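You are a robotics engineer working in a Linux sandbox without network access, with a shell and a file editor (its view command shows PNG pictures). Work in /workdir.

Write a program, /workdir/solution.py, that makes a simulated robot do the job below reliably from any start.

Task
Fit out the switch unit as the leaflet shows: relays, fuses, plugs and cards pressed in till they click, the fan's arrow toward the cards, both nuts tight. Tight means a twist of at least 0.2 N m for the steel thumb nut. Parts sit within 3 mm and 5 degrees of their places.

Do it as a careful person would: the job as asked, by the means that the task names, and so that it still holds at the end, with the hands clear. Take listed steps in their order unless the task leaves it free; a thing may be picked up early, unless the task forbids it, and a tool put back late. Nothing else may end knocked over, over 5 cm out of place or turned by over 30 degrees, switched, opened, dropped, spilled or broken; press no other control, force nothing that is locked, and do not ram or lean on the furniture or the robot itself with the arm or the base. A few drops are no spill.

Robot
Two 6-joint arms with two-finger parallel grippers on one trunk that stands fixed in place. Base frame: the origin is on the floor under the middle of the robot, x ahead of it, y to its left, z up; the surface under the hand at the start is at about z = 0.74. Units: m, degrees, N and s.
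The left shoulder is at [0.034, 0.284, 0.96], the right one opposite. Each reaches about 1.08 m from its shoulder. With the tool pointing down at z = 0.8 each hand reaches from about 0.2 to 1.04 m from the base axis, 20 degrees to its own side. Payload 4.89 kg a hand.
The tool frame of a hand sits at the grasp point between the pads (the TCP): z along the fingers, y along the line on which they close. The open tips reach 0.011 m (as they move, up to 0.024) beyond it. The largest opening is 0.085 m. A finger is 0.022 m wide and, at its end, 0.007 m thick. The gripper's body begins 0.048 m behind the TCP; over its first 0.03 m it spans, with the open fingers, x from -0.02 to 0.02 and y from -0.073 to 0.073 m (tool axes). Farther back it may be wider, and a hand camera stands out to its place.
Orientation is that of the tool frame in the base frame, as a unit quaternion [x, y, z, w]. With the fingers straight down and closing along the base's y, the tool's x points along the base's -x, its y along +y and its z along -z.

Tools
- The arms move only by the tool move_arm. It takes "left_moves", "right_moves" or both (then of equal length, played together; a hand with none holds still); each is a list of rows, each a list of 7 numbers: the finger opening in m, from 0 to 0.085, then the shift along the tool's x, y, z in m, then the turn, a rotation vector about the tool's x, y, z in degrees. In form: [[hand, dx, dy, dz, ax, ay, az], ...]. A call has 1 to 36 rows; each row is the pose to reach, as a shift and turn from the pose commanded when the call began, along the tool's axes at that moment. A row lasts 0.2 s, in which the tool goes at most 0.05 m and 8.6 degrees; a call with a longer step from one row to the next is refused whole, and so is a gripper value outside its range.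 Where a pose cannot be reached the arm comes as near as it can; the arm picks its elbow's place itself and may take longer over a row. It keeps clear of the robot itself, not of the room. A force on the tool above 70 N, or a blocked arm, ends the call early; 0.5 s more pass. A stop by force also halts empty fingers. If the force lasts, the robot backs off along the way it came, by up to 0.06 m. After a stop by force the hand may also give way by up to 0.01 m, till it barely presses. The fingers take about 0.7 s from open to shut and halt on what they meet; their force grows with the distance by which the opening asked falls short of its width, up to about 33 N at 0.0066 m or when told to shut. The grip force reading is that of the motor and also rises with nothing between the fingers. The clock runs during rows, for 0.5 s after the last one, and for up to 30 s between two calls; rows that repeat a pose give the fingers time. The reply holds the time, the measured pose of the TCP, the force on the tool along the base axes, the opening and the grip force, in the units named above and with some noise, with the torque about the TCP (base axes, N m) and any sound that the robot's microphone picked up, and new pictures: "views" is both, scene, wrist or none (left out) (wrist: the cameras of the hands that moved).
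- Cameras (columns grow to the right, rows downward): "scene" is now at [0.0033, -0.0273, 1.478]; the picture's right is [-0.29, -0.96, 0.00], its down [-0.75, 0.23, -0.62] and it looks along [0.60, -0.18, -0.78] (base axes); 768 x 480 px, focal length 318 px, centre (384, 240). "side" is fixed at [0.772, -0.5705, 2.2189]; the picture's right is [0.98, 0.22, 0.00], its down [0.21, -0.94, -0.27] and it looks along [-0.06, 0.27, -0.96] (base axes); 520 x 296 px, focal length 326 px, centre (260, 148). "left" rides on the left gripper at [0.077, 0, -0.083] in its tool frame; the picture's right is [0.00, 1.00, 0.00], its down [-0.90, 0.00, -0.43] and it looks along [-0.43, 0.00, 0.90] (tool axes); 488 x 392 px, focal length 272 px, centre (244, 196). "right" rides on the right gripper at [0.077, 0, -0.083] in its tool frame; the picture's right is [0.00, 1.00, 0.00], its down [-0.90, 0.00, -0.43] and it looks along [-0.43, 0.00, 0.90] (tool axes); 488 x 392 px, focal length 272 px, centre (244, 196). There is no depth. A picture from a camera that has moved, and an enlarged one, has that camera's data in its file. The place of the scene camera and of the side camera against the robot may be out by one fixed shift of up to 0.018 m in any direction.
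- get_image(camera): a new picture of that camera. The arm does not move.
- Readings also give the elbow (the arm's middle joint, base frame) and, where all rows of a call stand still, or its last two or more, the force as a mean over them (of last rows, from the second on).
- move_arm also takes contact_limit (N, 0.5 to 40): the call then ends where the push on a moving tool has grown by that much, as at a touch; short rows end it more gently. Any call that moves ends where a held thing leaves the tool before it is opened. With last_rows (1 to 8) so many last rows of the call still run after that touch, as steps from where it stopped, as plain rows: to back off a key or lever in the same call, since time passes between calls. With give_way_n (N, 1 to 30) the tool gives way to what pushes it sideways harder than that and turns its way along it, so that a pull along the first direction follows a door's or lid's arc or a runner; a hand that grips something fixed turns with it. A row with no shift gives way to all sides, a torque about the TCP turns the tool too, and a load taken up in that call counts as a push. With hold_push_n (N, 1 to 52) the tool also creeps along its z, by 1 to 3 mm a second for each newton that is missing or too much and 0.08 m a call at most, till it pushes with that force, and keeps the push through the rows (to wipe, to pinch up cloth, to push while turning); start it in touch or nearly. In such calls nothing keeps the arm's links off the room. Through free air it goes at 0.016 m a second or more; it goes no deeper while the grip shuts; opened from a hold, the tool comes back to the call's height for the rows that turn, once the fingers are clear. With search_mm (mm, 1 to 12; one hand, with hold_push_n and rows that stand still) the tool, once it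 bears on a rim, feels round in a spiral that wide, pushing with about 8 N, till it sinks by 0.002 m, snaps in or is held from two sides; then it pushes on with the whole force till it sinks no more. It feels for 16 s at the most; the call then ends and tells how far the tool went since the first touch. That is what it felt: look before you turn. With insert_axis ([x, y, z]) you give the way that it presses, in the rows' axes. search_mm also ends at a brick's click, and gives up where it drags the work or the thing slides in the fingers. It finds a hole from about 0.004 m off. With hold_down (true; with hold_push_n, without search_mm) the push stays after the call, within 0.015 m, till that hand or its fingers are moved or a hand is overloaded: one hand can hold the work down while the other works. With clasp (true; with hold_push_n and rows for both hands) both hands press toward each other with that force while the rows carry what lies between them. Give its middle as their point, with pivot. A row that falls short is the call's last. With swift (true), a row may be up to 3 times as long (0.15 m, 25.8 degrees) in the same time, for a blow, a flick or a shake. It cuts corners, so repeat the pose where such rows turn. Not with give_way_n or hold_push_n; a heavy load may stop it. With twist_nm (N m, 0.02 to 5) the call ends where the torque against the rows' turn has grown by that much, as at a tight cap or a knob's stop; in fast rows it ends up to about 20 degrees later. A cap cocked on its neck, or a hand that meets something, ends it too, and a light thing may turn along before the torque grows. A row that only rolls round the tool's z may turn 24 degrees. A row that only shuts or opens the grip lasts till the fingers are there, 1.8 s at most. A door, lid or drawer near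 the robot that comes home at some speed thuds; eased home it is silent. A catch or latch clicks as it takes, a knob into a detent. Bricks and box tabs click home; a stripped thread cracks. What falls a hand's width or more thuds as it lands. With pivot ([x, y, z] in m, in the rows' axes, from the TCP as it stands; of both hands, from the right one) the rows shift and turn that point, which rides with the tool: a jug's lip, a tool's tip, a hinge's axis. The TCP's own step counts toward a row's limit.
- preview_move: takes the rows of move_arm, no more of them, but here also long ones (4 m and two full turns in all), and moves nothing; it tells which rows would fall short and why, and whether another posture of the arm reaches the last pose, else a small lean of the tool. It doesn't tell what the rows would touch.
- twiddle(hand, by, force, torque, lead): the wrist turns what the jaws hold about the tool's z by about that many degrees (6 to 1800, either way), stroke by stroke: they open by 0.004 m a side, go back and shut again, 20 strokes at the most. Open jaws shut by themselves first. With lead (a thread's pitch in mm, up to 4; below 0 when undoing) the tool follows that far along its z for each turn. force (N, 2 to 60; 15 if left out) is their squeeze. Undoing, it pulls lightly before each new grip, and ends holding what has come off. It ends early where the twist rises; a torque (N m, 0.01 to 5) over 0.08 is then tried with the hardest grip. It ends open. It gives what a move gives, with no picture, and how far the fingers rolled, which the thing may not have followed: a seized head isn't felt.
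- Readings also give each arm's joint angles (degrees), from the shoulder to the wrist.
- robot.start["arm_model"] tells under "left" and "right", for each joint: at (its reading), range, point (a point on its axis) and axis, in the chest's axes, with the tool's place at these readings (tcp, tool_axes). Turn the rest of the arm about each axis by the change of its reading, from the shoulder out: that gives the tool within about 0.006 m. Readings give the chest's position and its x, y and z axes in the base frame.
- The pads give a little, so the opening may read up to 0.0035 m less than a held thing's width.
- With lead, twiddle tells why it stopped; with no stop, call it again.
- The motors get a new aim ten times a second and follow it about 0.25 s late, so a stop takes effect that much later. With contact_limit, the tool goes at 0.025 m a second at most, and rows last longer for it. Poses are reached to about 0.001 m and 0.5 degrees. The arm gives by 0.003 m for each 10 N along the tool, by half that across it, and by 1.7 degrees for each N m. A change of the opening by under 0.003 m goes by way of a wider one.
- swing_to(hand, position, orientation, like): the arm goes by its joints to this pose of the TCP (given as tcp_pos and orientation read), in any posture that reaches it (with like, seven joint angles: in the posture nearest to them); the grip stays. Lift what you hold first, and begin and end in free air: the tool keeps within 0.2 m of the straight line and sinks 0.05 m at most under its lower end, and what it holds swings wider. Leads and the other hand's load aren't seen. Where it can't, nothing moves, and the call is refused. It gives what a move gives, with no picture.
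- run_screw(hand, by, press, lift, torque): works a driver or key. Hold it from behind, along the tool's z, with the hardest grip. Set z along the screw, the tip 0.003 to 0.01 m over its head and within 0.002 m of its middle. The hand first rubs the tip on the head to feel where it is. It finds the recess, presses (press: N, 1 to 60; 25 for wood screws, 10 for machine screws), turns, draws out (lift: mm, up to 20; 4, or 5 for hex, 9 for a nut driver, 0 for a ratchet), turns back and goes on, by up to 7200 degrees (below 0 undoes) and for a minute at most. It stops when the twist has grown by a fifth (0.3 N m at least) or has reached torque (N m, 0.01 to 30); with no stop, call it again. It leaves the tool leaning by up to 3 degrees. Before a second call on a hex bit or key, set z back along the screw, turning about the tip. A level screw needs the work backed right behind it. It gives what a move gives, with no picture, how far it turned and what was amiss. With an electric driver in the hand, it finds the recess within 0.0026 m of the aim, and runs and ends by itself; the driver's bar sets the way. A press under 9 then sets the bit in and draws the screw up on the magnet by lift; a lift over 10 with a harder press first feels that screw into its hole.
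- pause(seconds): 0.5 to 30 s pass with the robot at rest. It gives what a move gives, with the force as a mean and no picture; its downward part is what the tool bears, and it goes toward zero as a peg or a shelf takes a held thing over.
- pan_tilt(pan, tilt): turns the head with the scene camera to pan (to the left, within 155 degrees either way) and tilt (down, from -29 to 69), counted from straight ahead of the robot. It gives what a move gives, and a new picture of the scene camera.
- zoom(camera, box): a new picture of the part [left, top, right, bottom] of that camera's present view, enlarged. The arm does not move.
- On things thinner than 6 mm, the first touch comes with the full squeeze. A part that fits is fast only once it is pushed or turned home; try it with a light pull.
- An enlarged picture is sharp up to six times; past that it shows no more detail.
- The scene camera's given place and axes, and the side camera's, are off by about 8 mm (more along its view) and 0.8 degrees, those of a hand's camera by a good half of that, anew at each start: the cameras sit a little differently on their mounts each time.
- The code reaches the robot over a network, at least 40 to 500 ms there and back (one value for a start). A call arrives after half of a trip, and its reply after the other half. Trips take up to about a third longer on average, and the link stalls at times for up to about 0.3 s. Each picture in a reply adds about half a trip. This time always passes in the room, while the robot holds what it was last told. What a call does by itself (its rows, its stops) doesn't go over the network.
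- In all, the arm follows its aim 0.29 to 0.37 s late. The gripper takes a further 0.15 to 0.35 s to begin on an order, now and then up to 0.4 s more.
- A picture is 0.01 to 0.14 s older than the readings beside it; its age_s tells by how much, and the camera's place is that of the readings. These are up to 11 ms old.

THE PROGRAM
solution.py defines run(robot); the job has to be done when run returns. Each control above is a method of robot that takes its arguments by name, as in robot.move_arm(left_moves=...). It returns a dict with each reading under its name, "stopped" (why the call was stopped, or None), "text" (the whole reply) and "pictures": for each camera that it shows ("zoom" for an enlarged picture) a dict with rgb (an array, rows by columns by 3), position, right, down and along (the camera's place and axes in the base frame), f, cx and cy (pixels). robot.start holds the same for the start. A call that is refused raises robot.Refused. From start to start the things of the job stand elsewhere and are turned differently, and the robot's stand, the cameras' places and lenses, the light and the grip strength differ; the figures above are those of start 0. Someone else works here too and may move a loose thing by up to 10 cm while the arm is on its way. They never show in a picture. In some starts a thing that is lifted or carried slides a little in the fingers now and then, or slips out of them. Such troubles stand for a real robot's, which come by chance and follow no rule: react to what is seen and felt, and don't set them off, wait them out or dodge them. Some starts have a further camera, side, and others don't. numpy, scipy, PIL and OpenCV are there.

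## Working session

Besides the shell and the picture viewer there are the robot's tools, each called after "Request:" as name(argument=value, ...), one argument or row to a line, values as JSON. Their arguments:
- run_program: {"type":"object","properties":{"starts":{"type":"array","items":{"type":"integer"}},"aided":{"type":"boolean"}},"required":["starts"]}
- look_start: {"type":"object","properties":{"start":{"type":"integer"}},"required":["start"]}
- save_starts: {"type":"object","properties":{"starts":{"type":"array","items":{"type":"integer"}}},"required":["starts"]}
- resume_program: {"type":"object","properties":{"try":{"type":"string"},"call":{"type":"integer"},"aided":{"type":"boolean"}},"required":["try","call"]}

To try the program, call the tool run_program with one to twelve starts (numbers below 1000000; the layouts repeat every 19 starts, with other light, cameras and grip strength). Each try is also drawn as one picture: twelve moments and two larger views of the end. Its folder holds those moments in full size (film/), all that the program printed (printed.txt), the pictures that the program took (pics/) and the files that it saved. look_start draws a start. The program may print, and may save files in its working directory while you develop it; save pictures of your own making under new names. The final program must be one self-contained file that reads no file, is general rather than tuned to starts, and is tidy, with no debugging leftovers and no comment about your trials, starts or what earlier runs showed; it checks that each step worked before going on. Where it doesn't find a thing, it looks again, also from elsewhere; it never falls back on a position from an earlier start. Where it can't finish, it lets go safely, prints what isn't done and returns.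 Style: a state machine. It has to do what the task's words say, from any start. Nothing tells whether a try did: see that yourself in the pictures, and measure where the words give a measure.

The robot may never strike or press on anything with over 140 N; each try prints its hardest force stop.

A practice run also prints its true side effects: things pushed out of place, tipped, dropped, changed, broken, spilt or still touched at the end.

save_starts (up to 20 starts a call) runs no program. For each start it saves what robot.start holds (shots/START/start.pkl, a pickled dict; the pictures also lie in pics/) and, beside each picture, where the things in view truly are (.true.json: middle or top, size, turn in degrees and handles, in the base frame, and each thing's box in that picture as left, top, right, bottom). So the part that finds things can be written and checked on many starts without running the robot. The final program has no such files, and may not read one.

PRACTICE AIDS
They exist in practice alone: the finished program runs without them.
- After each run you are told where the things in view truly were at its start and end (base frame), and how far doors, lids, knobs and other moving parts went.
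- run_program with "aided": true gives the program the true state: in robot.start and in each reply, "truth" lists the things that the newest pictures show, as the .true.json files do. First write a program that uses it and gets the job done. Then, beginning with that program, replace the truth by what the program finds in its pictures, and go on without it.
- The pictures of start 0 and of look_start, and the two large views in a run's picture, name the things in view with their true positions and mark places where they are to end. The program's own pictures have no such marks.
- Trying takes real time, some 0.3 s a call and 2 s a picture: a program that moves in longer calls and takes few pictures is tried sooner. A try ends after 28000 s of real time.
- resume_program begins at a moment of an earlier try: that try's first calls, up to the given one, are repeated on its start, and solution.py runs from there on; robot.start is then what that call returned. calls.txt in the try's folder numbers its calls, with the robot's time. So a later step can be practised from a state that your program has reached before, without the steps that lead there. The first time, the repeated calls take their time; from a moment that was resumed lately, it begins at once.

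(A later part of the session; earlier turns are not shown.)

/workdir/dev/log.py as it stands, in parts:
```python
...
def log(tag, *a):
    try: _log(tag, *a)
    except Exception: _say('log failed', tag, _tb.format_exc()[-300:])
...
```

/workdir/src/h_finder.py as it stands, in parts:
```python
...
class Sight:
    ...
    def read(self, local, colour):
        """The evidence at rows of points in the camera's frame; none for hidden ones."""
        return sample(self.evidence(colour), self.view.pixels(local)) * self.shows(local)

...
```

Request:
run_program(
  starts=[5,9,14,15,35,36,37,39,49,50,32,57],
  aided=true,
)

```text
start 5: the program ran to its end; ended at 2077 s after 889 calls; force stops 0; side effects: none; picture: runs/016_start5/film.png
truly, at the start (base frame, m): black fan cassette middle [0.533, -0.298, 0.77], turned -18.0 degrees; grey air filter middle [0.716, -0.336, 0.774], turned -84.0 degrees; blue retaining bar middle [0.593, -0.29, 0.745], turned -81.0 degrees; orange relay middle [0.535, 0.354, 0.763], turned 39.0 degrees; blue relay middle [0.478, 0.152, 0.763], turned -109.0 degrees; orange relay middle [0.503, 0.508, 0.763], turned -156.0 degrees; blue relay middle [0.488, 0.209, 0.763], turned -55.0 degrees; orange blade fuse middle [0.504, 0.064, 0.744], turned -131.0 degrees; red blade fuse middle [0.6, 0.265, 0.744], turned -20.0 degrees; yellow blade fuse middle [0.465, 0.358, 0.744], turned -45.0 degrees; blue blade fuse middle [0.725, 0.252, 0.744], turned 51.0 degrees; long link plug middle [0.833, 0.497, 0.758], turned -97.0 degrees; short link plug middle [0.487, 0.271, 0.758], turned -174.0 degrees; medium link plug middle [0.859, 0.427, 0.758], turned -10.0 degrees; red plug-in card middle [0.709, -0.263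, 0.789], turned -84.0 degrees; white plug-in card middle [0.712, -0.3, 0.789], turned -84.0 degrees
truly, at the end (base frame, m): black fan cassette middle [0.698, -0.046, 0.802], turned -90.0 degrees; grey air filter middle [0.698, -0.096, 0.802], turned -90.0 degrees; blue retaining bar middle [0.727, 0.121, 0.851], turned 90.0 degrees; orange relay middle [0.597, 0.203, 0.799], turned -90.0 degrees; blue relay middle [0.597, 0.166, 0.798], turned -90.0 degrees; orange relay middle [0.597, 0.127, 0.799], turned -90.0 degrees; blue relay middle [0.597, 0.09, 0.799], turned -90.0 degrees; orange blade fuse middle [0.597, 0.053, 0.79], turned 90.0 degrees; red blade fuse middle [0.597, 0.028, 0.79], turned 90.0 degrees; yellow blade fuse middle [0.597, 0.003, 0.79], turned 90.0 degrees; blue blade fuse middle [0.597, -0.022, 0.79], turned -90.0 degrees; long link plug middle [0.597, -0.053, 0.793], turned 90.0 degrees; short link plug middle [0.598, -0.083, 0.793], turned 90.0 degrees; medium link plug middle [0.597, -0.112, 0.792], turned -90.0 degrees; red plug-in card middle [0.698, 0.173, 0.819], turned -90.0 degrees; white plug-in card middle [0.698, 0.139, 0.818], turned -90.0 degrees
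fuse F2: the fingers have missed the red fuse
fuse F2: the fingers have missed the red fuse
fuse F2: the fingers have missed the red fuse
fuse F2: the fingers have missed the red fuse
fuse F2: the fingers have missed the red fuse
fuse F2: the fingers have missed the red fuse
fuse F2: the fingers have missed the red fuse
fuse F2: the fingers have missed the red fuse
fuse F3: the fingers have missed the yellow fuse
fuse F4: the fingers have missed the blue fuse
fuse F4: the fingers have missed the blue fuse
fuse F4: the fingers have missed the blue fuse
the unit is fitted out

start 9: the program ran to its end; ended at 2106 s after 914 calls; force stops 0; side effects: none; picture: runs/016_start9/film.png
truly, at the start (base frame, m): black fan cassette middle [0.463, -0.358, 0.77], turned -54.0 degrees; grey air filter middle [0.76, -0.41, 0.774], turned -90.0 degrees; blue retaining bar middle [0.589, -0.44, 0.745], turned -6.0 degrees; orange relay middle [0.873, 0.206, 0.763], turned -22.0 degrees; blue relay middle [0.944, 0.292, 0.763], turned 116.0 degrees; orange relay middle [0.863, 0.428, 0.763], turned -176.0 degrees; blue relay middle [0.594, 0.115, 0.763], turned -99.0 degrees; orange blade fuse middle [0.487, 0.276, 0.744], turned -1.0 degrees; red blade fuse middle [0.449, 0.111, 0.744], turned 64.0 degrees; yellow blade fuse middle [0.876, 0.291, 0.744], turned -161.0 degrees; blue blade fuse middle [0.748, 0.201, 0.744], turned -169.0 degrees; long link plug middle [0.541, 0.07, 0.758], turned 130.0 degrees; short link plug middle [0.556, 0.392, 0.758], turned 55.0 degrees; medium link plug middle [0.579, 0.452, 0.758], turned 155.0 degrees; red plug-in card middle [0.76, -0.337, 0.789], turned -90.0 degrees; white plug-in card middle [0.76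, -0.374, 0.789], turned -90.0 degrees
truly, at the end (base frame, m): black fan cassette middle [0.748, -0.096, 0.802], turned -90.0 degrees; grey air filter middle [0.748, -0.146, 0.802], turned -90.0 degrees; blue retaining bar middle [0.777, 0.071, 0.851], turned 90.0 degrees; orange relay middle [0.647, 0.154, 0.799], turned -90.0 degrees; blue relay middle [0.646, 0.04, 0.799], turned -90.0 degrees; orange relay middle [0.647, 0.078, 0.799], turned -90.0 degrees; blue relay middle [0.647, 0.116, 0.799], turned -90.0 degrees; orange blade fuse middle [0.647, 0.003, 0.79], turned 90.0 degrees; red blade fuse middle [0.647, -0.022, 0.79], turned 90.0 degrees; yellow blade fuse middle [0.647, -0.047, 0.79], turned 90.0 degrees; blue blade fuse middle [0.647, -0.072, 0.79], turned 90.0 degrees; long link plug middle [0.647, -0.103, 0.793], turned -90.0 degrees; short link plug middle [0.647, -0.133, 0.793], turned -90.0 degrees; medium link plug middle [0.647, -0.162, 0.793], turned 90.0 degrees; red plug-in card middle [0.748, 0.123, 0.819], turned -90.0 degrees; white plug-in card middle [0.748, 0.089, 0.818], turned -90.0 degrees
fuse F3: the yellow fuse sits badly in the hand
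filter: the filter is not where it was
filter: no grip reaches the filter
filter: the filter is not where it was
filter: the fingers have missed the filter
right nut: the nut is nowhere to be seen
the unit is fitted out

start 14: the program ran to its end; ended at 1776 s after 684 calls; force stops 0; side effects: none; picture: runs/016_start14/film.png
truly, at the start (base frame, m): black fan cassette middle [0.63, -0.442, 0.77], turned -171.0 degrees; grey air filter middle [0.764, -0.434, 0.774], turned -87.0 degrees; blue retaining bar middle [0.684, -0.395, 0.745], turned -90.0 degrees; orange relay middle [0.571, 0.155, 0.763], turned 59.0 degrees; blue relay middle [0.839, 0.158, 0.763], turned 53.0 degrees; orange relay middle [0.908, 0.324, 0.763], turned -86.0 degrees; blue relay middle [0.533, 0.332, 0.763], turned 159.0 degrees; orange blade fuse middle [0.878, 0.409, 0.744], turned 130.0 degrees; red blade fuse middle [0.716, 0.414, 0.744], turned -135.0 degrees; yellow blade fuse middle [0.762, 0.154, 0.744], turned 172.0 degrees; blue blade fuse middle [0.528, 0.21, 0.744], turned 98.0 degrees; long link plug middle [0.549, 0.383, 0.758], turned 81.0 degrees; short link plug middle [0.867, 0.273, 0.758], turned 169.0 degrees; medium link plug middle [0.454, 0.148, 0.758], turned 51.0 degrees; red plug-in card middle [0.761, -0.361, 0.789], turned -87.0 degrees; white plug-in card middle [0.762, -0.398, 0.789], turned -87.0 degrees
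truly, at the end (base frame, m): black fan cassette middle [0.748, -0.146, 0.802], turned -90.0 degrees; grey air filter middle [0.748, -0.196, 0.802], turned -90.0 degrees; blue retaining bar middle [0.777, 0.022, 0.851], turned 90.0 degrees; orange relay middle [0.647, 0.104, 0.798], turned -90.0 degrees; blue relay middle [0.647, -0.01, 0.798], turned -90.0 degrees; orange relay middle [0.647, 0.028, 0.799], turned -90.0 degrees; blue relay middle [0.647, 0.066, 0.798], turned -90.0 degrees; orange blade fuse middle [0.647, -0.047, 0.791], turned 90.0 degrees; red blade fuse middle [0.647, -0.072, 0.79], turned 90.0 degrees; yellow blade fuse middle [0.647, -0.097, 0.79], turned 90.0 degrees; blue blade fuse middle [0.647, -0.122, 0.79], turned 90.0 degrees; long link plug middle [0.647, -0.154, 0.792], turned -90.0 degrees; short link plug middle [0.647, -0.183, 0.792], turned 90.0 degrees; medium link plug middle [0.647, -0.212, 0.792], turned 90.0 degrees; red plug-in card middle [0.748, 0.073, 0.818], turned -90.0 degrees; white plug-in card middle [0.748, 0.039, 0.818], turned -90.0 degrees
fuse F3: the yellow fuse won't go in
the unit is fitted out

start 15: the program ran to its end; ended at 2237 s after 1270 calls; force stops 0; side effects: none; picture: runs/016_start15/film.png
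truly, at the start (base frame, m): black fan cassette middle [0.618, -0.442, 0.77], turned 153.0 degrees; grey air filter middle [0.76, -0.358, 0.774], turned -81.0 degrees; blue retaining bar middle [0.505, -0.201, 0.745], turned 82.0 degrees; orange relay middle [0.858, 0.482, 0.763], turned 128.0 degrees; blue relay middle [0.545, 0.392, 0.763], turned -80.0 degrees; orange relay middle [0.906, 0.402, 0.763], turned -116.0 degrees; blue relay middle [0.902, 0.26, 0.763], turned 38.0 degrees; orange blade fuse middle [0.873, 0.343, 0.744], turned -139.0 degrees; red blade fuse middle [0.559, 0.32, 0.744], turned 159.0 degrees; yellow blade fuse middle [0.635, 0.256, 0.744], turned 81.0 degrees; blue blade fuse middle [0.525, 0.184, 0.744], turned -165.0 degrees; long link plug middle [0.54, 0.494, 0.758], turned 44.0 degrees; short link plug middle [0.837, 0.172, 0.758], turned 66.0 degrees; medium link plug middle [0.886, 0.209, 0.758], turned -175.0 degrees; red plug-in card middle [0.749, -0.286, 0.789], turned -81.0 degrees; white plug-in card middle [0.754, -0.322, 0.789], turned -81.0 degrees
truly, at the end (base frame, m): black fan cassette middle [0.748, -0.046, 0.802], turned -90.0 degrees; grey air filter middle [0.748, -0.096, 0.802], turned -90.0 degrees; blue retaining bar middle [0.776, 0.123, 0.851], turned 90.0 degrees; orange relay middle [0.647, 0.128, 0.799], turned -90.0 degrees; blue relay middle [0.647, 0.166, 0.798], turned -90.0 degrees; orange relay middle [0.647, 0.204, 0.799], turned -90.0 degrees; blue relay middle [0.647, 0.089, 0.799], turned -90.0 degrees; orange blade fuse middle [0.647, 0.053, 0.79], turned 90.0 degrees; red blade fuse middle [0.647, 0.028, 0.79], turned 90.0 degrees; yellow blade fuse middle [0.647, 0.003, 0.79],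 turned 90.0 degrees; blue blade fuse middle [0.647, -0.022, 0.79], turned 90.0 degrees; long link plug middle [0.647, -0.054, 0.793], turned -90.0 degrees; short link plug middle [0.647, -0.083, 0.792], turned 90.0 degrees; medium link plug middle [0.647, -0.113, 0.793], turned 90.0 degrees; red plug-in card middle [0.748, 0.173, 0.819], turned -89.0 degrees; white plug-in card middle [0.748, 0.139, 0.819], turned -90.0 degrees
fuse F2: the red fuse doesn't sit in its place
plug X3: the medium plug has slipped out
plug X3: the medium plug has left its place
plug X3: the medium plug is nowhere to be seen
plug X3: the medium plug is nowhere to be seen
plug X3: the medium plug is nowhere to be seen
not done: plug X3

start 35: the program ran to its end; ended at 1623 s after 687 calls; force stops 0; side effects: none; picture: runs/016_start35/film.png
truly, at the start (base frame, m): black fan cassette middle [0.598, -0.067, 0.77], turned -132.0 degrees; grey air filter middle [0.821, -0.457, 0.774], turned -92.0 degrees; blue retaining bar middle [0.683, -0.377, 0.745], turned -102.0 degrees; orange relay middle [0.881, 0.18, 0.763], turned -130.0 degrees; blue relay middle [0.508, 0.204, 0.763], turned 49.0 degrees; orange relay middle [0.751, 0.396, 0.763], turned -17.0 degrees; blue relay middle [0.601, 0.186, 0.763], turned -148.0 degrees; orange blade fuse middle [0.621, 0.131, 0.744], turned 136.0 degrees; red blade fuse middle [0.554, 0.325, 0.744], turned 118.0 degrees; yellow blade fuse middle [0.696, 0.38, 0.744], turned -97.0 degrees; blue blade fuse middle [0.63, 0.327, 0.744], turned -74.0 degrees; long link plug middle [0.542, 0.03, 0.758], turned 178.0 degrees; short link plug middle [0.696, 0.414, 0.758], turned 21.0 degrees; medium link plug middle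 [0.906, 0.388, 0.758], turned 138.0 degrees; red plug-in card middle [0.823, -0.384, 0.789], turned -92.0 degrees; white plug-in card middle [0.822, -0.421, 0.789], turned -92.0 degrees
truly, at the end (base frame, m): black fan cassette middle [0.798, -0.146, 0.802], turned -90.0 degrees; grey air filter middle [0.798, -0.196, 0.802], turned -90.0 degrees; blue retaining bar middle [0.827, 0.021, 0.851], turned -90.0 degrees; orange relay middle [0.696, 0.104, 0.799], turned -90.0 degrees; blue relay middle [0.697, -0.01, 0.799], turned -90.0 degrees; orange relay middle [0.697, 0.028, 0.799], turned -90.0 degrees; blue relay middle [0.697, 0.066, 0.799], turned -90.0 degrees; orange blade fuse middle [0.697, -0.047, 0.79], turned 90.0 degrees; red blade fuse middle [0.697, -0.072, 0.79], turned 90.0 degrees; yellow blade fuse middle [0.697, -0.097, 0.791], turned -90.0 degrees; blue blade fuse middle [0.697, -0.122, 0.79], turned 90.0 degrees; long link plug middle [0.697, -0.154, 0.792], turned -90.0 degrees; short link plug middle [0.697, -0.183, 0.793], turned -89.0 degrees; medium link plug middle [0.697, -0.212, 0.792], turned 90.0 degrees; red plug-in card middle [0.798, 0.073, 0.818], turned -90.0 degrees; white plug-in card middle [0.798, 0.039, 0.818], turned -90.0 degrees
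fuse F2: the red fuse sits badly in the hand
fuse F4: the fingers have missed the blue fuse
bar: the fingers have missed the bar
the unit is fitted out

start 36: the program ran to its end; ended at 1926 s after 879 calls; force stops 0; side effects: none; picture: runs/016_start36/film.png
truly, at the start (base frame, m): black fan cassette middle [0.647, -0.196, 0.77], turned -113.0 degrees; grey air filter middle [0.808, -0.421, 0.774], turned -93.0 degrees; blue retaining bar middle [0.657, -0.422, 0.745], turned -91.0 degrees; orange relay middle [0.827, 0.196, 0.763], turned 71.0 degrees; blue relay middle [0.613, 0.302, 0.763], turned 141.0 degrees; orange relay middle [0.994, 0.392, 0.763], turned 104.0 degrees; blue relay middle [0.985, 0.208, 0.763], turned 89.0 degrees; orange blade fuse middle [0.876, 0.089, 0.744], turned -150.0 degrees; red blade fuse middle [0.737, 0.452, 0.744], turned 77.0 degrees; yellow blade fuse middle [0.574, 0.116, 0.744], turned -95.0 degrees; blue blade fuse middle [0.617, 0.199, 0.744], turned -172.0 degrees; long link plug middle [0.504, 0.401, 0.758], turned 123.0 degrees; short link plug middle [0.644, 0.098, 0.758], turned 121.0 degrees; medium link plug middle [0.63, 0.147, 0.758], turned 180.0 degrees; red plug-in card middle [0.812, -0.347, 0.789], turned -93.0 degrees; white plug-in card middle [0.81, -0.384, 0.789], turned -93.0 degrees
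truly, at the end (base frame, m): black fan cassette middle [0.798, -0.096, 0.802], turned -90.0 degrees; grey air filter middle [0.798, -0.146, 0.802], turned -90.0 degrees; blue retaining bar middle [0.826, 0.071, 0.851], turned 90.0 degrees; orange relay middle [0.697, 0.154, 0.799], turned -90.0 degrees; blue relay middle [0.697, 0.116, 0.799], turned -90.0 degrees; orange relay middle [0.696, 0.078, 0.799], turned -90.0 degrees; blue relay middle [0.697, 0.04, 0.799], turned -90.0 degrees; orange blade fuse middle [0.697, 0.003, 0.79], turned -90.0 degrees; red blade fuse middle [0.697, -0.022, 0.79], turned 90.0 degrees; yellow blade fuse middle [0.697, -0.047, 0.79], turned 90.0 degrees; blue blade fuse middle [0.697, -0.072, 0.79], turned 90.0 degrees; long link plug middle [0.697, -0.104, 0.792], turned 90.0 degrees; short link plug middle [0.697, -0.133, 0.792], turned 91.0 degrees; medium link plug middle [0.697, -0.161, 0.793], turned -90.0 degrees; red plug-in card middle [0.798, 0.123, 0.818], turned -90.0 degrees; white plug-in card middle [0.798, 0.089, 0.818], turned -90.0 degrees
fuse F1: the orange fuse is not where it was
fuse F1: the orange fuse is not where it was
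right nut: the nut is nowhere to be seen
the unit is fitted out

start 37: the program ran to its end; ended at 2146 s after 974 calls; force stops 0; side effects: none; picture: runs/016_start37/film.png
truly, at the start (base frame, m): black fan cassette middle [0.466, -0.16, 0.77], turned 128.0 degrees; grey air filter middle [0.664, -0.6, 0.774], turned -94.0 degrees; blue retaining bar middle [0.419, -0.371, 0.745], turned -89.0 degrees; orange relay middle [0.786, 0.012, 0.763], turned -64.0 degrees; blue relay middle [0.451, 0.003, 0.763], turned -154.0 degrees; orange relay middle [0.819, 0.194, 0.763], turned -175.0 degrees; blue relay middle [0.821, 0.281, 0.763], turned 44.0 degrees; orange blade fuse middle [0.518, -0.053, 0.744], turned 99.0 degrees; red blade fuse middle [0.466, 0.08, 0.744], turned 165.0 degrees; yellow blade fuse middle [0.734, 0.051, 0.744], turned -1.0 degrees; blue blade fuse middle [0.434, -0.065, 0.744], turned -25.0 degrees; long link plug middle [0.791, 0.063, 0.758], turned -130.0 degrees; short link plug middle [0.618, 0.049, 0.758], turned -28.0 degrees; medium link plug middle [0.706, 0.065, 0.749], turned 172.0 degrees; red plug-in card middle [0.668, -0.527, 0.789], turned -94.0 degrees; white plug-in card middle [0.666, -0.564, 0.789], turned -94.0 degrees
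truly, at the end (base frame, m): black fan cassette middle [0.698, -0.246, 0.802], turned -90.0 degrees; grey air filter middle [0.698, -0.296, 0.802], turned -90.0 degrees; blue retaining bar middle [0.727, -0.079, 0.851], turned -90.0 degrees; orange relay middle [0.597, 0.003, 0.799], turned -90.0 degrees; blue relay middle [0.597, -0.034, 0.799], turned -90.0 degrees; orange relay middle [0.597, -0.072, 0.799], turned -90.0 degrees; blue relay middle [0.596, -0.11, 0.799], turned -90.0 degrees; orange blade fuse middle [0.597, -0.147, 0.79], turned 90.0 degrees; red blade fuse middle [0.597, -0.172, 0.79], turned 90.0 degrees; yellow blade fuse middle [0.597, -0.197, 0.79], turned 90.0 degrees; blue blade fuse middle [0.597, -0.222, 0.79], turned 90.0 degrees; long link plug middle [0.597, -0.254, 0.793], turned -89.0 degrees; short link plug middle [0.597, -0.283, 0.793], turned -90.0 degrees; medium link plug middle [0.597, -0.312, 0.792], turned -89.0 degrees; red plug-in card middle [0.698, -0.027, 0.818], turned -90.0 degrees; white plug-in card middle [0.698, -0.061, 0.818], turned -91.0 degrees
fuse F1: the fingers have missed the orange fuse
fuse F1: the fingers have missed the orange fuse
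fuse F1: the fingers have missed the orange fuse
fuse F1: the fingers have missed the orange fuse
fuse F1: the fingers have missed the orange fuse
fuse F1: the fingers have missed the orange fuse
fuse F3: the fingers have missed the yellow fuse
fuse F3: the fingers have missed the yellow fuse
fuse F3: the fingers have met something
fuse F3: the fingers have missed the yellow fuse
filter: the fingers have met something
filter: the filter is not where it was
the unit is fitted out

start 39: the program ran to its end; ended at 943 s after 573 calls; force stops 0; side effects: none; picture: runs/016_start39/film.png
truly, at the start (base frame, m): black fan cassette middle [0.465, 0.067, 0.77], turned -35.0 degrees; grey air filter middle [0.75, -0.194, 0.774], turned -93.0 degrees; blue retaining bar middle [0.637, -0.077, 0.745], turned -93.0 degrees; orange relay middle [0.436, 0.484, 0.763], turned -141.0 degrees; blue relay middle [0.879, 0.556, 0.763], turned 27.0 degrees; orange relay middle [0.535, 0.57, 0.763], turned -81.0 degrees; blue relay middle [0.559, 0.203, 0.763], turned 47.0 degrees; orange blade fuse middle [0.54, 0.649, 0.744], turned 74.0 degrees; yellow blade fuse middle [0.572, 0.344, 0.744], turned 63.0 degrees; blue blade fuse middle [0.705, 0.689, 0.744], turned 4.0 degrees; long link plug middle [0.788, 0.457, 0.758], turned 131.0 degrees; short link plug middle [0.873, 0.509, 0.758], turned 153.0 degrees; medium link plug middle [0.577, 0.464, 0.758], turned 101.0 degrees; red plug-in card middle [0.754, -0.121, 0.789], turned -93.0 degrees; white plug-in card middle [0.752, -0.158, 0.789], turned -93.0 degrees; yellow plug-in card middle [0.758, -0.047, 0.789], turned -93.0 degrees
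truly, at the end (base frame, m): black fan cassette middle [0.465, 0.067, 0.77], turned -35.0 degrees; grey air filter middle [0.75, -0.194, 0.774], turned -93.0 degrees; blue retaining bar middle [0.637, -0.077, 0.745], turned -93.0 degrees; orange relay middle [0.647, 0.328, 0.798], turned -90.0 degrees; blue relay middle [0.647, 0.29, 0.799], turned -90.0 degrees; orange relay middle [0.647, 0.404, 0.799], turned -90.0 degrees; blue relay middle [0.647, 0.366, 0.799], turned -90.0 degrees; orange blade fuse middle [0.651, 0.254, 0.79], turned 90.0 degrees; red blade fuse middle [0.647, 0.228, 0.79], turned -90.0 degrees; yellow blade fuse middle [0.647, 0.203, 0.79], turned 90.0 degrees; blue blade fuse middle [0.636, 0.688, 0.744], turned 0.0 degrees; long link plug middle [0.788, 0.457, 0.758], turned 131.0 degrees; short link plug middle [0.873, 0.509, 0.758], turned 153.0 degrees; medium link plug middle [0.577, 0.464, 0.758], turned 101.0 degrees; red plug-in card middle [0.754, -0.121, 0.789], turned -93.0 degrees; white plug-in card middle [0.752, -0.158, 0.789], turned -93.0 degrees
fuse F2: the red fuse is not where it was
fuse F3: the fingers have missed the yellow fuse
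fuse F3: the fingers have missed the yellow fuse
fuse F3: the fingers have missed the yellow fuse
fuse F3: the fingers have missed the yellow fuse
fuse F4: the fingers have missed the blue fuse
fuse F4: the fingers have missed the blue fuse
fuse F4: the fingers have missed the blue fuse
fuse F4: the fingers have missed the blue fuse
fuse F4: the fingers have missed the blue fuse
fuse F4: the fingers have missed the blue fuse
fuse F4: the fingers have missed the blue fuse
fuse F4: the fingers have missed the blue fuse
fuse F4: the fingers have missed the blue fuse
fuse F4: the fingers have missed the blue fuse
fuse F4: the fingers have missed the blue fuse
not done: fuse F4, plug X1, plug X2, plug X3, card in slot 1, card in slot 2, card in slot 3, card in slot 4, filter, fan, bar, left nut, right nut

start 49: the program ran to its end; ended at 1534 s after 717 calls; force stops 0; side effects: none; picture: runs/016_start49/film.png
truly, at the start (base frame, m): black fan cassette middle [0.473, -0.107, 0.77], turned 58.0 degrees; grey air filter middle [0.711, -0.369, 0.774], turned -97.0 degrees; blue retaining bar middle [0.438, -0.427, 0.745], turned -11.0 degrees; orange relay middle [0.849, 0.239, 0.763], turned -143.0 degrees; blue relay middle [0.468, 0.264, 0.763], turned -163.0 degrees; orange relay middle [0.581, 0.448, 0.763], turned -116.0 degrees; blue relay middle [0.446, 0.207, 0.763], turned -56.0 degrees; orange blade fuse middle [0.478, 0.016, 0.744], turned 40.0 degrees; red blade fuse middle [0.669, 0.203, 0.747], turned -149.0 degrees; yellow blade fuse middle [0.843, 0.337, 0.744], turned -112.0 degrees; blue blade fuse middle [0.582, 0.202, 0.744], turned -18.0 degrees; long link plug middle [0.878, 0.155, 0.758], turned 52.0 degrees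; short link plug middle [0.418, 0.07, 0.758], turned 10.0 degrees; medium link plug middle [0.451, 0.359, 0.758], turned -166.0 degrees; red plug-in card middle [0.72, -0.296, 0.789], turned -97.0 degrees; white plug-in card middle [0.716, -0.333, 0.789], turned -97.0 degrees
truly, at the end (base frame, m): black fan cassette middle [0.698, -0.096, 0.802], turned -90.0 degrees; grey air filter middle [0.698, -0.146, 0.802], turned -90.0 degrees; blue retaining bar middle [0.727, 0.073, 0.851], turned 90.0 degrees; orange relay middle [0.597, 0.154, 0.799], turned -90.0 degrees; blue relay middle [0.596, 0.04, 0.799], turned -90.0 degrees; orange relay middle [0.597, 0.078, 0.799], turned -90.0 degrees; blue relay middle [0.596, 0.116, 0.799], turned -90.0 degrees; orange blade fuse middle [0.597, 0.003, 0.79], turned 90.0 degrees; red blade fuse middle [0.597, -0.022, 0.79], turned -90.0 degrees; yellow blade fuse middle [0.597, -0.047, 0.791], turned 90.0 degrees; blue blade fuse middle [0.597, -0.072, 0.791], turned 90.0 degrees; long link plug middle [0.597, -0.104, 0.792], turned 90.0 degrees; short link plug middle [0.597, -0.133, 0.793], turned -90.0 degrees; medium link plug middle [0.597, -0.162, 0.792], turned 90.0 degrees; red plug-in card middle [0.698, 0.123, 0.818], turned -90.0 degrees; white plug-in card middle [0.698, 0.089, 0.818], turned -90.0 degrees
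relay K3: the orange relay has slipped out
fuse F2: the red fuse is not where it was
fuse F2: the red fuse is not where it was
fuse F2: the red fuse has slipped out
card in slot 3: the fingers have met something
the unit is fitted out

start 50: the program ran to its end; ended at 1837 s after 836 calls; force stops 0; side effects: none; picture: runs/016_start50/film.png
truly, at the start (base frame, m): black fan cassette middle [0.652, -0.215, 0.77], turned -15.0 degrees; grey air filter middle [0.724, -0.438, 0.774], turned -86.0 degrees; blue retaining bar middle [0.557, -0.486, 0.745], turned 68.0 degrees; orange relay middle [0.455, 0.38, 0.763], turned 39.0 degrees; blue relay middle [0.466, 0.155, 0.763], turned -158.0 degrees; orange relay middle [0.871, 0.204, 0.763], turned 161.0 degrees; blue relay middle [0.823, 0.19, 0.763], turned 123.0 degrees; orange blade fuse middle [0.5, 0.091, 0.744], turned 171.0 degrees; red blade fuse middle [0.527, 0.301, 0.744], turned -166.0 degrees; yellow blade fuse middle [0.702, 0.205, 0.747], turned -81.0 degrees; blue blade fuse middle [0.61, 0.357, 0.744], turned 106.0 degrees; long link plug middle [0.597, 0.014, 0.758], turned -167.0 degrees; short link plug middle [0.554, 0.098, 0.758], turned 168.0 degrees; medium link plug middle [0.946, 0.345, 0.758], turned -159.0 degrees; red plug-in card middle [0.719, -0.365, 0.789], turned -86.0 degrees; white plug-in card middle [0.721, -0.401, 0.789], turned -86.0 degrees
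truly, at the end (base frame, m): black fan cassette middle [0.748, -0.096, 0.802], turned -90.0 degrees; grey air filter middle [0.748, -0.146, 0.802], turned -90.0 degrees; blue retaining bar middle [0.775, 0.073, 0.851], turned -90.0 degrees; orange relay middle [0.646, 0.078, 0.799], turned -90.0 degrees; blue relay middle [0.647, 0.116, 0.799], turned -90.0 degrees; orange relay middle [0.647, 0.154, 0.799], turned -90.0 degrees; blue relay middle [0.646, 0.04, 0.799], turned -90.0 degrees; orange blade fuse middle [0.647, 0.003, 0.791], turned 90.0 degrees; red blade fuse middle [0.647, -0.022, 0.79], turned 90.0 degrees; yellow blade fuse middle [0.647, -0.047, 0.79], turned 90.0 degrees; blue blade fuse middle [0.647, -0.072, 0.79], turned 90.0 degrees; long link plug middle [0.648, -0.107, 0.797], turned -90.0 degrees; short link plug middle [0.647, -0.132, 0.793], turned -90.0 degrees; medium link plug middle [0.647, -0.162, 0.793], turned 89.0 degrees; red plug-in card middle [0.748, 0.123, 0.819], turned -90.0 degrees; white plug-in card middle [0.748, 0.089, 0.818], turned -90.0 degrees
relay K4: the blue relay has slipped out
fuse F4: the fingers have missed the blue fuse
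fuse F4: the fingers have missed the blue fuse
fuse F4: the fingers have missed the blue fuse
fuse F4: the fingers have missed the blue fuse
fuse F4: the fingers have missed the blue fuse
the unit is fitted out

start 32: the program ran to its end; ended at 1588 s after 706 calls; force stops 0; side effects: none; picture: runs/016_start32/film.png
truly, at the start (base frame, m): black fan cassette middle [0.864, -0.381, 0.77], turned -152.0 degrees; grey air filter middle [0.69, -0.417, 0.774], turned -110.0 degrees; blue retaining bar middle [0.417, -0.249, 0.745], turned 104.0 degrees; orange relay middle [0.867, 0.168, 0.763], turned 40.0 degrees; blue relay middle [0.876, 0.231, 0.763], turned 12.0 degrees; orange relay middle [0.524, 0.29, 0.763], turned -125.0 degrees; blue relay middle [0.899, 0.412, 0.763], turned -6.0 degrees; orange blade fuse middle [0.956, 0.175, 0.744], turned -145.0 degrees; red blade fuse middle [0.601, 0.399, 0.744], turned -83.0 degrees; yellow blade fuse middle [0.823, -0.05, 0.744], turned 179.0 degrees; blue blade fuse middle [0.519, 0.093, 0.744], turned -30.0 degrees; long link plug middle [0.507, 0.403, 0.758], turned 125.0 degrees; short link plug middle [0.591, 0.141, 0.758], turned 37.0 degrees; medium link plug middle [0.682, 0.224, 0.747], turned 135.0 degrees; red plug-in card middle [0.715, -0.348, 0.789], turned -110.0 degrees; white plug-in card middle [0.703, -0.383, 0.789], turned -110.0 degrees
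truly, at the end (base frame, m): black fan cassette middle [0.748, -0.096, 0.802], turned -90.0 degrees; grey air filter middle [0.748, -0.146, 0.802], turned -90.0 degrees; blue retaining bar middle [0.776, 0.073, 0.851], turned 90.0 degrees; orange relay middle [0.647, 0.154, 0.799], turned -90.0 degrees; blue relay middle [0.647, 0.04, 0.799], turned -90.0 degrees; orange relay middle [0.647, 0.078, 0.799], turned -90.0 degrees; blue relay middle [0.647, 0.116, 0.799], turned -90.0 degrees; orange blade fuse middle [0.647, 0.003, 0.791], turned 90.0 degrees; red blade fuse middle [0.647, -0.022, 0.79], turned -90.0 degrees; yellow blade fuse middle [0.647, -0.047, 0.79], turned -90.0 degrees; blue blade fuse middle [0.647, -0.072, 0.79], turned 90.0 degrees; long link plug middle [0.647, -0.104, 0.793], turned 90.0 degrees; short link plug middle [0.647, -0.133, 0.793], turned 91.0 degrees; medium link plug middle [0.647, -0.162, 0.792], turned 90.0 degrees; red plug-in card middle [0.748, 0.123, 0.818], turned -90.0 degrees; white plug-in card middle [0.748, 0.089, 0.818], turned -90.0 degrees
fuse F2: the fingers have missed the red fuse
fuse F4: the fingers have missed the blue fuse
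the unit is fitted out

start 57: the program ran to its end; ended at 2245 s after 1200 calls; force stops 0; side effects: none; picture: runs/016_start57/film.png
truly, at the start (base frame, m): black fan cassette middle [0.568, -0.233, 0.77], turned 25.0 degrees; grey air filter middle [0.661, -0.529, 0.774], turned -111.0 degrees; blue retaining bar middle [0.586, -0.647, 0.745], turned 37.0 degrees; orange relay middle [0.863, 0.017, 0.763], turned -25.0 degrees; blue relay middle [0.698, 0.311, 0.751], turned -95.0 degrees; orange relay middle [0.915, 0.175, 0.763], turned -118.0 degrees; blue relay middle [0.83, 0.218, 0.763], turned -147.0 degrees; orange blade fuse middle [0.985, 0.095, 0.744], turned 27.0 degrees; red blade fuse middle [0.551, -0.024, 0.744], turned -29.0 degrees; yellow blade fuse middle [0.567, 0.288, 0.744], turned 164.0 degrees; blue blade fuse middle [0.702, 0.054, 0.748], turned -84.0 degrees; long link plug middle [0.468, 0.199, 0.758], turned 13.0 degrees; short link plug middle [0.777, 0.044, 0.758], turned -61.0 degrees; medium link plug middle [0.563, 0.047, 0.758], turned -5.0 degrees; red plug-in card middle [0.687, -0.461, 0.789], turned -111.0 degrees; white plug-in card middle [0.674, -0.495, 0.789], turned -111.0 degrees
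truly, at the end (base frame, m): black fan cassette middle [0.748, -0.246, 0.802], turned -90.0 degrees; grey air filter middle [0.748, -0.295, 0.802], turned -90.0 degrees; blue retaining bar middle [0.777, -0.077, 0.851], turned 90.0 degrees; orange relay middle [0.646, 0.004, 0.799], turned -90.0 degrees; blue relay middle [0.647, -0.033, 0.799], turned -90.0 degrees; orange relay middle [0.648, -0.072, 0.799], turned -90.0 degrees; blue relay middle [0.647, -0.11, 0.799], turned -90.0 degrees; orange blade fuse middle [0.647, -0.147, 0.79], turned 90.0 degrees; red blade fuse middle [0.647, -0.172, 0.79], turned 90.0 degrees; yellow blade fuse middle [0.647, -0.197, 0.791], turned 90.0 degrees; blue blade fuse middle [0.647, -0.222, 0.79], turned 90.0 degrees; long link plug middle [0.647, -0.253, 0.793], turned 90.0 degrees; short link plug middle [0.647, -0.284, 0.793], turned 91.0 degrees; medium link plug middle [0.647, -0.312, 0.792], turned -89.0 degrees; red plug-in card middle [0.748, -0.027, 0.819], turned -90.0 degrees; white plug-in card middle [0.748, -0.061, 0.818], turned -90.0 degrees
plug X3: the medium plug has slipped out
plug X2: the short plug has left its place
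plug X2: the short plug is nowhere to be seen
plug X2: the short plug is nowhere to be seen
plug X2: the short plug is nowhere to be seen
not done: plug X2
```

```bash
cd /workdir; ls runs/016_start5 | head; grep -n -B9 -A1 "missed the" runs/016_start5/log.txt | cut -c1-170 | grep -v "found\|shown" | head -90
```

```text
calls.txt
film
film.png
log.txt
pics
printed.txt
rec.pks
solution.py
65-[176]   ! move_arm heard: snap
66-[176]   searched [-2.2 -0.1 -0.2][-0.1 4.9 0.1] F[-0.5, 0.1, 2.3] w 28.6 t=366.3
67-[177]   pressed [-1.3 0.0 -1.3][0.0 5.7 0.3] F[-3.2, 0.4, 21.8] w 28.6 t=369.0
68-[180]   standing n1 [-0.1 -0.9 1.0] a1.0 q0.73 E[-0.2 -0.0 0.7] tilt 0/0 yaw -90/90
69-[180] INSPECT fuse F2 red fuse t=373.6 cpu=58 mem=352
70-[184]   seen red fuse p0.83 q0.52 off 0 at [-212.7 -45.8  4.2] E[0.2 0.2 0.6] tilt 88/88 yaw 160/-20
71-[184]   plan red fuse 10.6 left lean 2 w 33+16 skew 0 REGRIP
72-[186]   hover q0.61 p0.96 d[-0.4 0.1 0.0]
73-[190]   gripped w 22.0 F[-0.3, 0.3, 3.5] held-plan [-0.2 0.0 -0.5]
74:[190] SETBACK the fingers have missed the red fuse
75-[190] RECOVER fuse F2 red fuse t=393.2 cpu=60 mem=352
--
83-[202] INSPECT fuse F2 red fuse t=407.1 cpu=61 mem=352
84-[206]   seen red fuse p0.81 q0.56 off 0 at [-213.8 -48.9  4.2] E[ 0.2 -0.5 0.6] tilt 88/88 yaw 159/-21
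85-[206]   plan red fuse 10.9 left lean 2 w 33+16 skew 0 REGRIP
86-[208]   hover q0.60 p0.88 d[-0.3 0.3 0.0]
87-[212]   gripped w 21.1 F[0.3, 0.0, 2.1] held-plan [-0.5 0.0 0.3]
88:[212] SETBACK the fingers have missed the red fuse
89-[212] RECOVER fuse F2 red fuse t=426.4 cpu=62 mem=352
--
101-[224] INSPECT fuse F2 red fuse t=439.9 cpu=63 mem=352
102-[228]   seen red fuse p0.85 q0.61 off 0 at [-215.7 -54.8  3.4] E[ 0.3 0.4 -0.2] tilt 88/88 yaw -14/-21
103-[228]   plan red fuse 11.8 right lean 2 w 33+16 skew 0 REGRIP
104-[231]   hover q0.53 p0.93 d[-0.1 0.7 0.0]
105-[235]   gripped w 20.7 F[0.4, -0.6, 2.7] held-plan [0.3 0.0 0.0]
106:[235] SETBACK the fingers have missed the red fuse
107-[235] RECOVER fuse F2 red fuse t=464.7 cpu=65 mem=352
--
117-[245] INSPECT fuse F2 red fuse t=476.6 cpu=66 mem=352
118-[249]   seen red fuse p0.71 q0.61 off 0 at [-216.3 -60.8  4.2] E[-0.7 0.1 0.6] tilt 88/88 yaw 158/-22
119-[249]   plan red fuse 11.3 right lean 2 w 33+16 skew 0 REGRIP
120-[251]   hover q0.60 p0.89 d[ 0.2 -0.2 0.0]
121-[254]   gripped w 21.3 F[0.0, 0.0, 0.7] held-plan [-0.5 0.0 1.2]
122:[254] SETBACK the fingers have missed the red fuse
123-[254] RECOVER fuse F2 red fuse t=493.6 cpu=67 mem=352
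--
133-[266] INSPECT fuse F2 red fuse t=506.7 cpu=68 mem=352
134-[270]   seen red fuse p0.72 q0.59 off 1 at [-217.0 -66.4  3.7] E[-0.3 -0.2 -0.1] tilt 87/88 yaw -32/-22
135-[270]   plan red fuse 12.2 left lean 3 w 33+16 skew 0 REGRIP
136-[273]   hover q0.65 p0.96 d[-0.0 0.0 0.0]
137-[277]   gripped w 22.1 F[-1.1, 0.3, 2.9] held-plan [-0.6 0.0 -0.3]
138:[277] SETBACK the fingers have missed the red fuse
139-[277] RECOVER fuse F2 red fuse t=531.2 cpu=70 mem=352
--
151-[287] INSPECT fuse F2 red fuse t=542.8 cpu=70 mem=352
152-[291]   seen red fuse p0.85 q0.58 off 0 at [-218.3 -71.0  4.2] E[-0.8 0.2 0.6] tilt 88/88 yaw 157/-23
153-[291]   plan red fuse 11.7 left lean 2 w 33+16 skew 0 REGRIP
154-[293]   hover q0.60 p0.91 d[ 0.2 0.3 -0.0]
155-[297]   gripped w 21.4 F[0.1, 0.0, 1.3] held-plan [0.2 0.0 0.5]
156:[297] SETBACK the fingers have missed the red fuse
157-[297] RECOVER fuse F2 red fuse t=560.6 cpu=72 mem=352
--
169-[309] INSPECT fuse F2 red fuse t=574.5 cpu=73 mem=352
170-[313]   seen red fuse p0.74 q0.52 off 2 at [-220.6 -75.4  3.8] E[-0.3 0.5 0.6] tilt 90/88 yaw -109/-23
171-[313]   plan red fuse 12.4 right lean 1 w 33+16 skew 0 REGRIP
172-[316]   hover q0.53 p0.95 d[-0.4 0.4 0.0]
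173-[320]   gripped w 21.4 F[-0.7, 0.1, 0.7] held-plan [-0.2 0.0 -0.2]
174:[320] SETBACK the fingers have missed the red fuse
175-[320] RECOVER fuse F2 red fuse t=599.2 cpu=74 mem=352
--
185-[330] INSPECT fuse F2 red fuse t=610.9 cpu=75 mem=352
186-[334]   seen red fuse p0.72 q0.63 off 0 at [-222.5 -81.4  4.2] E[-0.3 0.4 0.6] tilt 88/88 yaw 158/-22
187-[334]   plan red fuse 12.6 right lean 2 w 33+16 skew 0 REGRIP
188-[336]   hover q0.61 p0.84 d[ 0.1 -0.3 0.0]
189-[340]   gripped w 21.4 F[1.0, -0.2, 2.9] held-plan [ 0.9 0.0 -0.0]
190:[340] SETBACK the fingers have missed the red fuse
191-[340] RECOVER fuse F2 red fuse t=629.6 cpu=77 mem=352
--
216-[388]   ! move_arm heard: snap
217-[388]   searched [-3.4 0.3 -0.9][0.2 7.2 0.5] F[-1.4, 0.3, 1.8] w 28.7 t=720.5
218-[389]   pressed [-2.7 0.2 -2.5][0.2 8.0 0.4] F[-1.9, 2.1, 20.6] w 28.7 t=723.1
219-[392]   standing n1 [ 0.2 -1.0 1.0] a0.9 q0.69 E[-0.3 -0.0 0.7] tilt 0/0 yaw -90/90
220-[392] INSPECT fuse F3 yellow fuse t=728.0 cpu=82 mem=352
221-[396]   seen yellow fuse p0.84 q0.62 off 0 at [-301.7 -183.4  4.2] E[ 0.0 -0.0 0.6] tilt 88/88 yaw 135/-45
222-[396]   plan yellow fuse 6.8 left lean 43 w 29+16 skew 0 
223-[398]   hover q0.67 p0.95 d[ 0.3 -0.4 -0.0]
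224-[402]   gripped w 0.1 F[-0.1, -1.0, -0.5] held-plan [0.6 0.0 1.2]
225:[402] SETBACK the fingers have missed the yellow fuse
226-[402] RECOVER fuse F3 yellow fuse t=746.3 cpu=84 mem=352
--
255-[443]   ! move_arm heard: snap
256-[443]   searched [-3.7 0.3 -0.6][-0.1 8.4 0.4] F[-0.5, 0.0, 1.1] w 28.8 t=824.4
257-[444]   pressed [-3.4 0.3 -1.4][0.1 9.4 0.4] F[-2.8, 1.6, 22.2] w 28.8 t=827.0
258-[447]   standing n1 [ 0.3 -1.2 0.5] a0.7 q0.74 E[-0.3 -0.0 0.7] tilt 0/0 yaw -90/90
259-[447] INSPECT fuse F4 blue fuse t=831.0 cpu=89 mem=352
260-[451]   seen blue fuse p0.86 q0.61 off 0 at [-195.8  64.0  4.2] E[0.4 0.4 0.6] tilt 88/88 yaw 51/51
261-[451]   plan blue fuse 12.7 left lean 17 w 29+23 skew 30 REGRIP
262-[453]   hover q0.61 p0.97 d[ 0.0 0.3 -0.0]
263-[457]   gripped w 0.1 F[-5.2, 3.4, 11.0] held-plan [-0.3 0.0 -0.1]
264:[457] SETBACK the fingers have missed the blue fuse
```

```bash
cd /workdir; for s in 5 9 14 15 35 36 37 39 49 50 32 57; do python3 - $s <<'EOF'
import re,sys
L=open(f'runs/016_start{sys.argv[1]}/log.txt').read().split('\n')
plan=None
for i,l in enumerate(L):
    if ' plan ' in l: plan=l.split('plan ')[1]
    if 'gripped' in l and 'fuse' in plan:
        print(sys.argv[1],l.split(']')[0][1:],plan.replace(' fuse',''),'|',re.sub(r' held-plan','',l.split('gripped')[1]),'MISS' if 'missed' in L[i+1] else '')
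EOF
done | awk '{print}' | sed 's/REGRIP/R/; s/skew/s/; s/lean/l/; s/, /,/g' | cut -c1-110 > tmp/g.txt; grep -c . tmp/g.txt; grep MISS tmp/g.txt | grep -v "^5 .*red"; echo; grep -v MISS tmp/g.txt | awk '{print $7,$9,$11,$12}' | sort | uniq -c | sort -k1,1nr | head -40
```

```text
127
5 402 yellow 6.8 left l 43 w 29+16 s 0  |  w 0.1 F[-0.1,-1.0,-0.5] [0.6 0.0 1.2] MISS
5 457 blue 12.7 left l 17 w 29+23 s 30 R |  w 0.1 F[-5.2,3.4,11.0] [-0.3 0.0 -0.1] MISS
5 478 blue 13.1 left l 2 w 29+23 s 30 R |  w 0.3 F[-3.1,0.3,5.6] [0.6 0.0 0.6] MISS
5 499 blue 14.3 left l 17 w 29+23 s 30 R |  w 0.4 F[-2.7,2.4,10.2] [0.1 0.0 0.3] MISS
35 289 blue 9.2 left l 2 w 33+16 s 0 R |  w 21.2 F[0.1,-0.1,2.7] [-0.2 0.0 0.1] MISS
37 156 orange 10.1 left l 2 w 33+16 s 0 R |  w 21.6 F[-0.8,0.1,1.3] [-0.4 0.0 0.7] MISS
37 175 orange 10.2 right l 2 w 33+16 s 0 R |  w 20.8 F[-0.9,0.3,2.6] [ 0.1 -0.0 0.7] MISS
37 195 orange 10.7 right l 2 w 33+16 s 0 R |  w 21.2 F[-0.8,0.2,2.2] [-0.6 0.0 0.8] MISS
37 216 orange 10.8 left l 2 w 33+16 s 0 R |  w 21.5 F[0.3,0.3,2.6] [-1.3 0.0 -0.0] MISS
37 236 orange 11.7 left l 2 w 33+16 s 0 R |  w 21.4 F[-0.4,1.2,4.0] [-0.3 0.0 -0.3] MISS
37 255 orange 11.7 right l 2 w 33+16 s 0 R |  w 21.8 F[-1.2,-0.1,1.5] [ 0.6 0.0 -0.3] MISS
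37 372 yellow 14.3 left l 15 w 33+16 s 0 R |  w 21.1 F[1.0,0.9,4.1] [0.4 0.0 0.5] MISS
37 392 yellow 14.7 left l 2 w 33+16 s 0 R |  w 21.0 F[0.4,0.1,1.5] [-0.7 -0.0 -0.1] MISS
37 435 yellow 10.9 right l 2 w 33+16 s 0 R |  w 20.5 F[-0.7,0.6,2.7] [-0.2 0.0 0.4] MISS
39 245 yellow 9.9 left l 2 w 33+16 s 0 R |  w 21.0 F[0.2,0.8,4.7] [ 0.7 0.0 -0.1] MISS
39 265 yellow 10.5 left l 2 w 33+16 s 0 R |  w 20.7 F[0.0,0.1,2.6] [-0.6 0.0 0.9] MISS
39 282 yellow 11.4 left l 2 w 33+16 s 0 R |  w 21.6 F[0.3,-0.1,2.8] [-0.4 0.0 -0.2] MISS
39 299 yellow 12.0 left l 2 w 33+16 s 0 R |  w 21.1 F[0.0,1.0,3.4] [-0.5 0.0 0.9] MISS
39 365 blue 9.8 left l 2 w 33+16 s 0 R |  w 21.9 F[0.8,0.2,1.7] [ 0.4 0.0 -0.2] MISS
39 385 blue 10.1 left l 2 w 33+16 s 0 R |  w 20.9 F[-0.7,-0.7,2.7] [-0.3 0.0 -0.1] MISS
39 405 blue 11.2 left l 2 w 33+16 s 0 R |  w 22.3 F[1.0,-1.7,2.4] [-0.7 -0.0 -0.1] MISS
39 424 blue 11.5 left l 2 w 33+16 s 0 R |  w 22.5 F[-0.2,-1.4,5.7] [-0.3 0.0 -0.6] MISS
39 444 blue 12.7 left l 2 w 33+16 s 0 R |  w 22.4 F[-0.3,-0.4,3.9] [-0.4 0.0 -0.2] MISS
39 464 blue 13.0 left l 2 w 33+16 s 0 R |  w 21.6 F[0.0,0.0,0.7] [-0.5 0.0 0.4] MISS
39 486 blue 14.3 left l 2 w 33+16 s 0 R |  w 21.8 F[-1.1,-2.0,4.5] [ 0.1 0.0 -0.5] MISS
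39 508 blue 14.7 left l 2 w 33+16 s 0 R |  w 21.3 F[0.5,0.0,2.3] [-0.5 0.0 0.4] MISS
39 530 blue 16.1 left l 2 w 33+16 s 0 R |  w 22.3 F[-0.3,0.3,3.6] [-0.7 -0.0 0.2] MISS
39 552 blue 16.5 left l 2 w 33+16 s 0 R |  w 21.3 F[0.3,0.0,2.6] [-0.2 0.0 -0.1] MISS
39 572 blue 17.9 left l 2 w 33+16 s 0 R |  w 22.5 F[-0.2,-0.7,2.2] [ 0.3 0.0 -0.3] MISS
50 314 blue 9.7 left l 1 w 33+16 s 0 R |  w 21.2 F[0.5,0.5,0.1] [-0.4 0.0 0.6] MISS
50 336 blue 11.5 left l 2 w 33+16 s 0 R |  w 21.0 F[-1.0,-0.1,1.4] [-0.3 -0.0 1.2] MISS
50 358 blue 12.9 left l 2 w 33+16 s 0 R |  w 21.2 F[-0.3,0.2,4.6] [-0.2 0.0 1.0] MISS
50 380 blue 14.6 left l 1 w 33+16 s 0 R |  w 21.4 F[-0.6,-0.5,0.8] [-0.0 0.0 0.9] MISS
50 402 blue 15.0 left l 1 w 33+12 s 30 R |  w 23.7 F[-2.8,1.0,0.9] [1.3 0.0 0.1] MISS
32 204 red 11.1 left l 2 w 33+16 s 0 R |  w 22.4 F[-1.1,0.5,3.9] [-1.6 -0.0 0.4] MISS
32 304 blue 8.6 left l 2 w 29+16 s 0 R |  w 0.2 F[-0.4,0.6,0.2] [-0.7 0.0 1.0] MISS

     37 43 29+16 0 |
     16 2 29+16 0 R
     12 58 29+16 0 |
      6 2 33+16 0 R
      3 2 29+21 15 R
      1 10 29+16 0 |
      1 14 29+16 0 R
      1 15 33+16 0 R
      1 15 33+5 0 R
      1 2 29+5 0 R
      1 21 29+9 0 R
      1 23 29+16 0 R
      1 32 29+16 0 R
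      1 43 29+5 0 |
```

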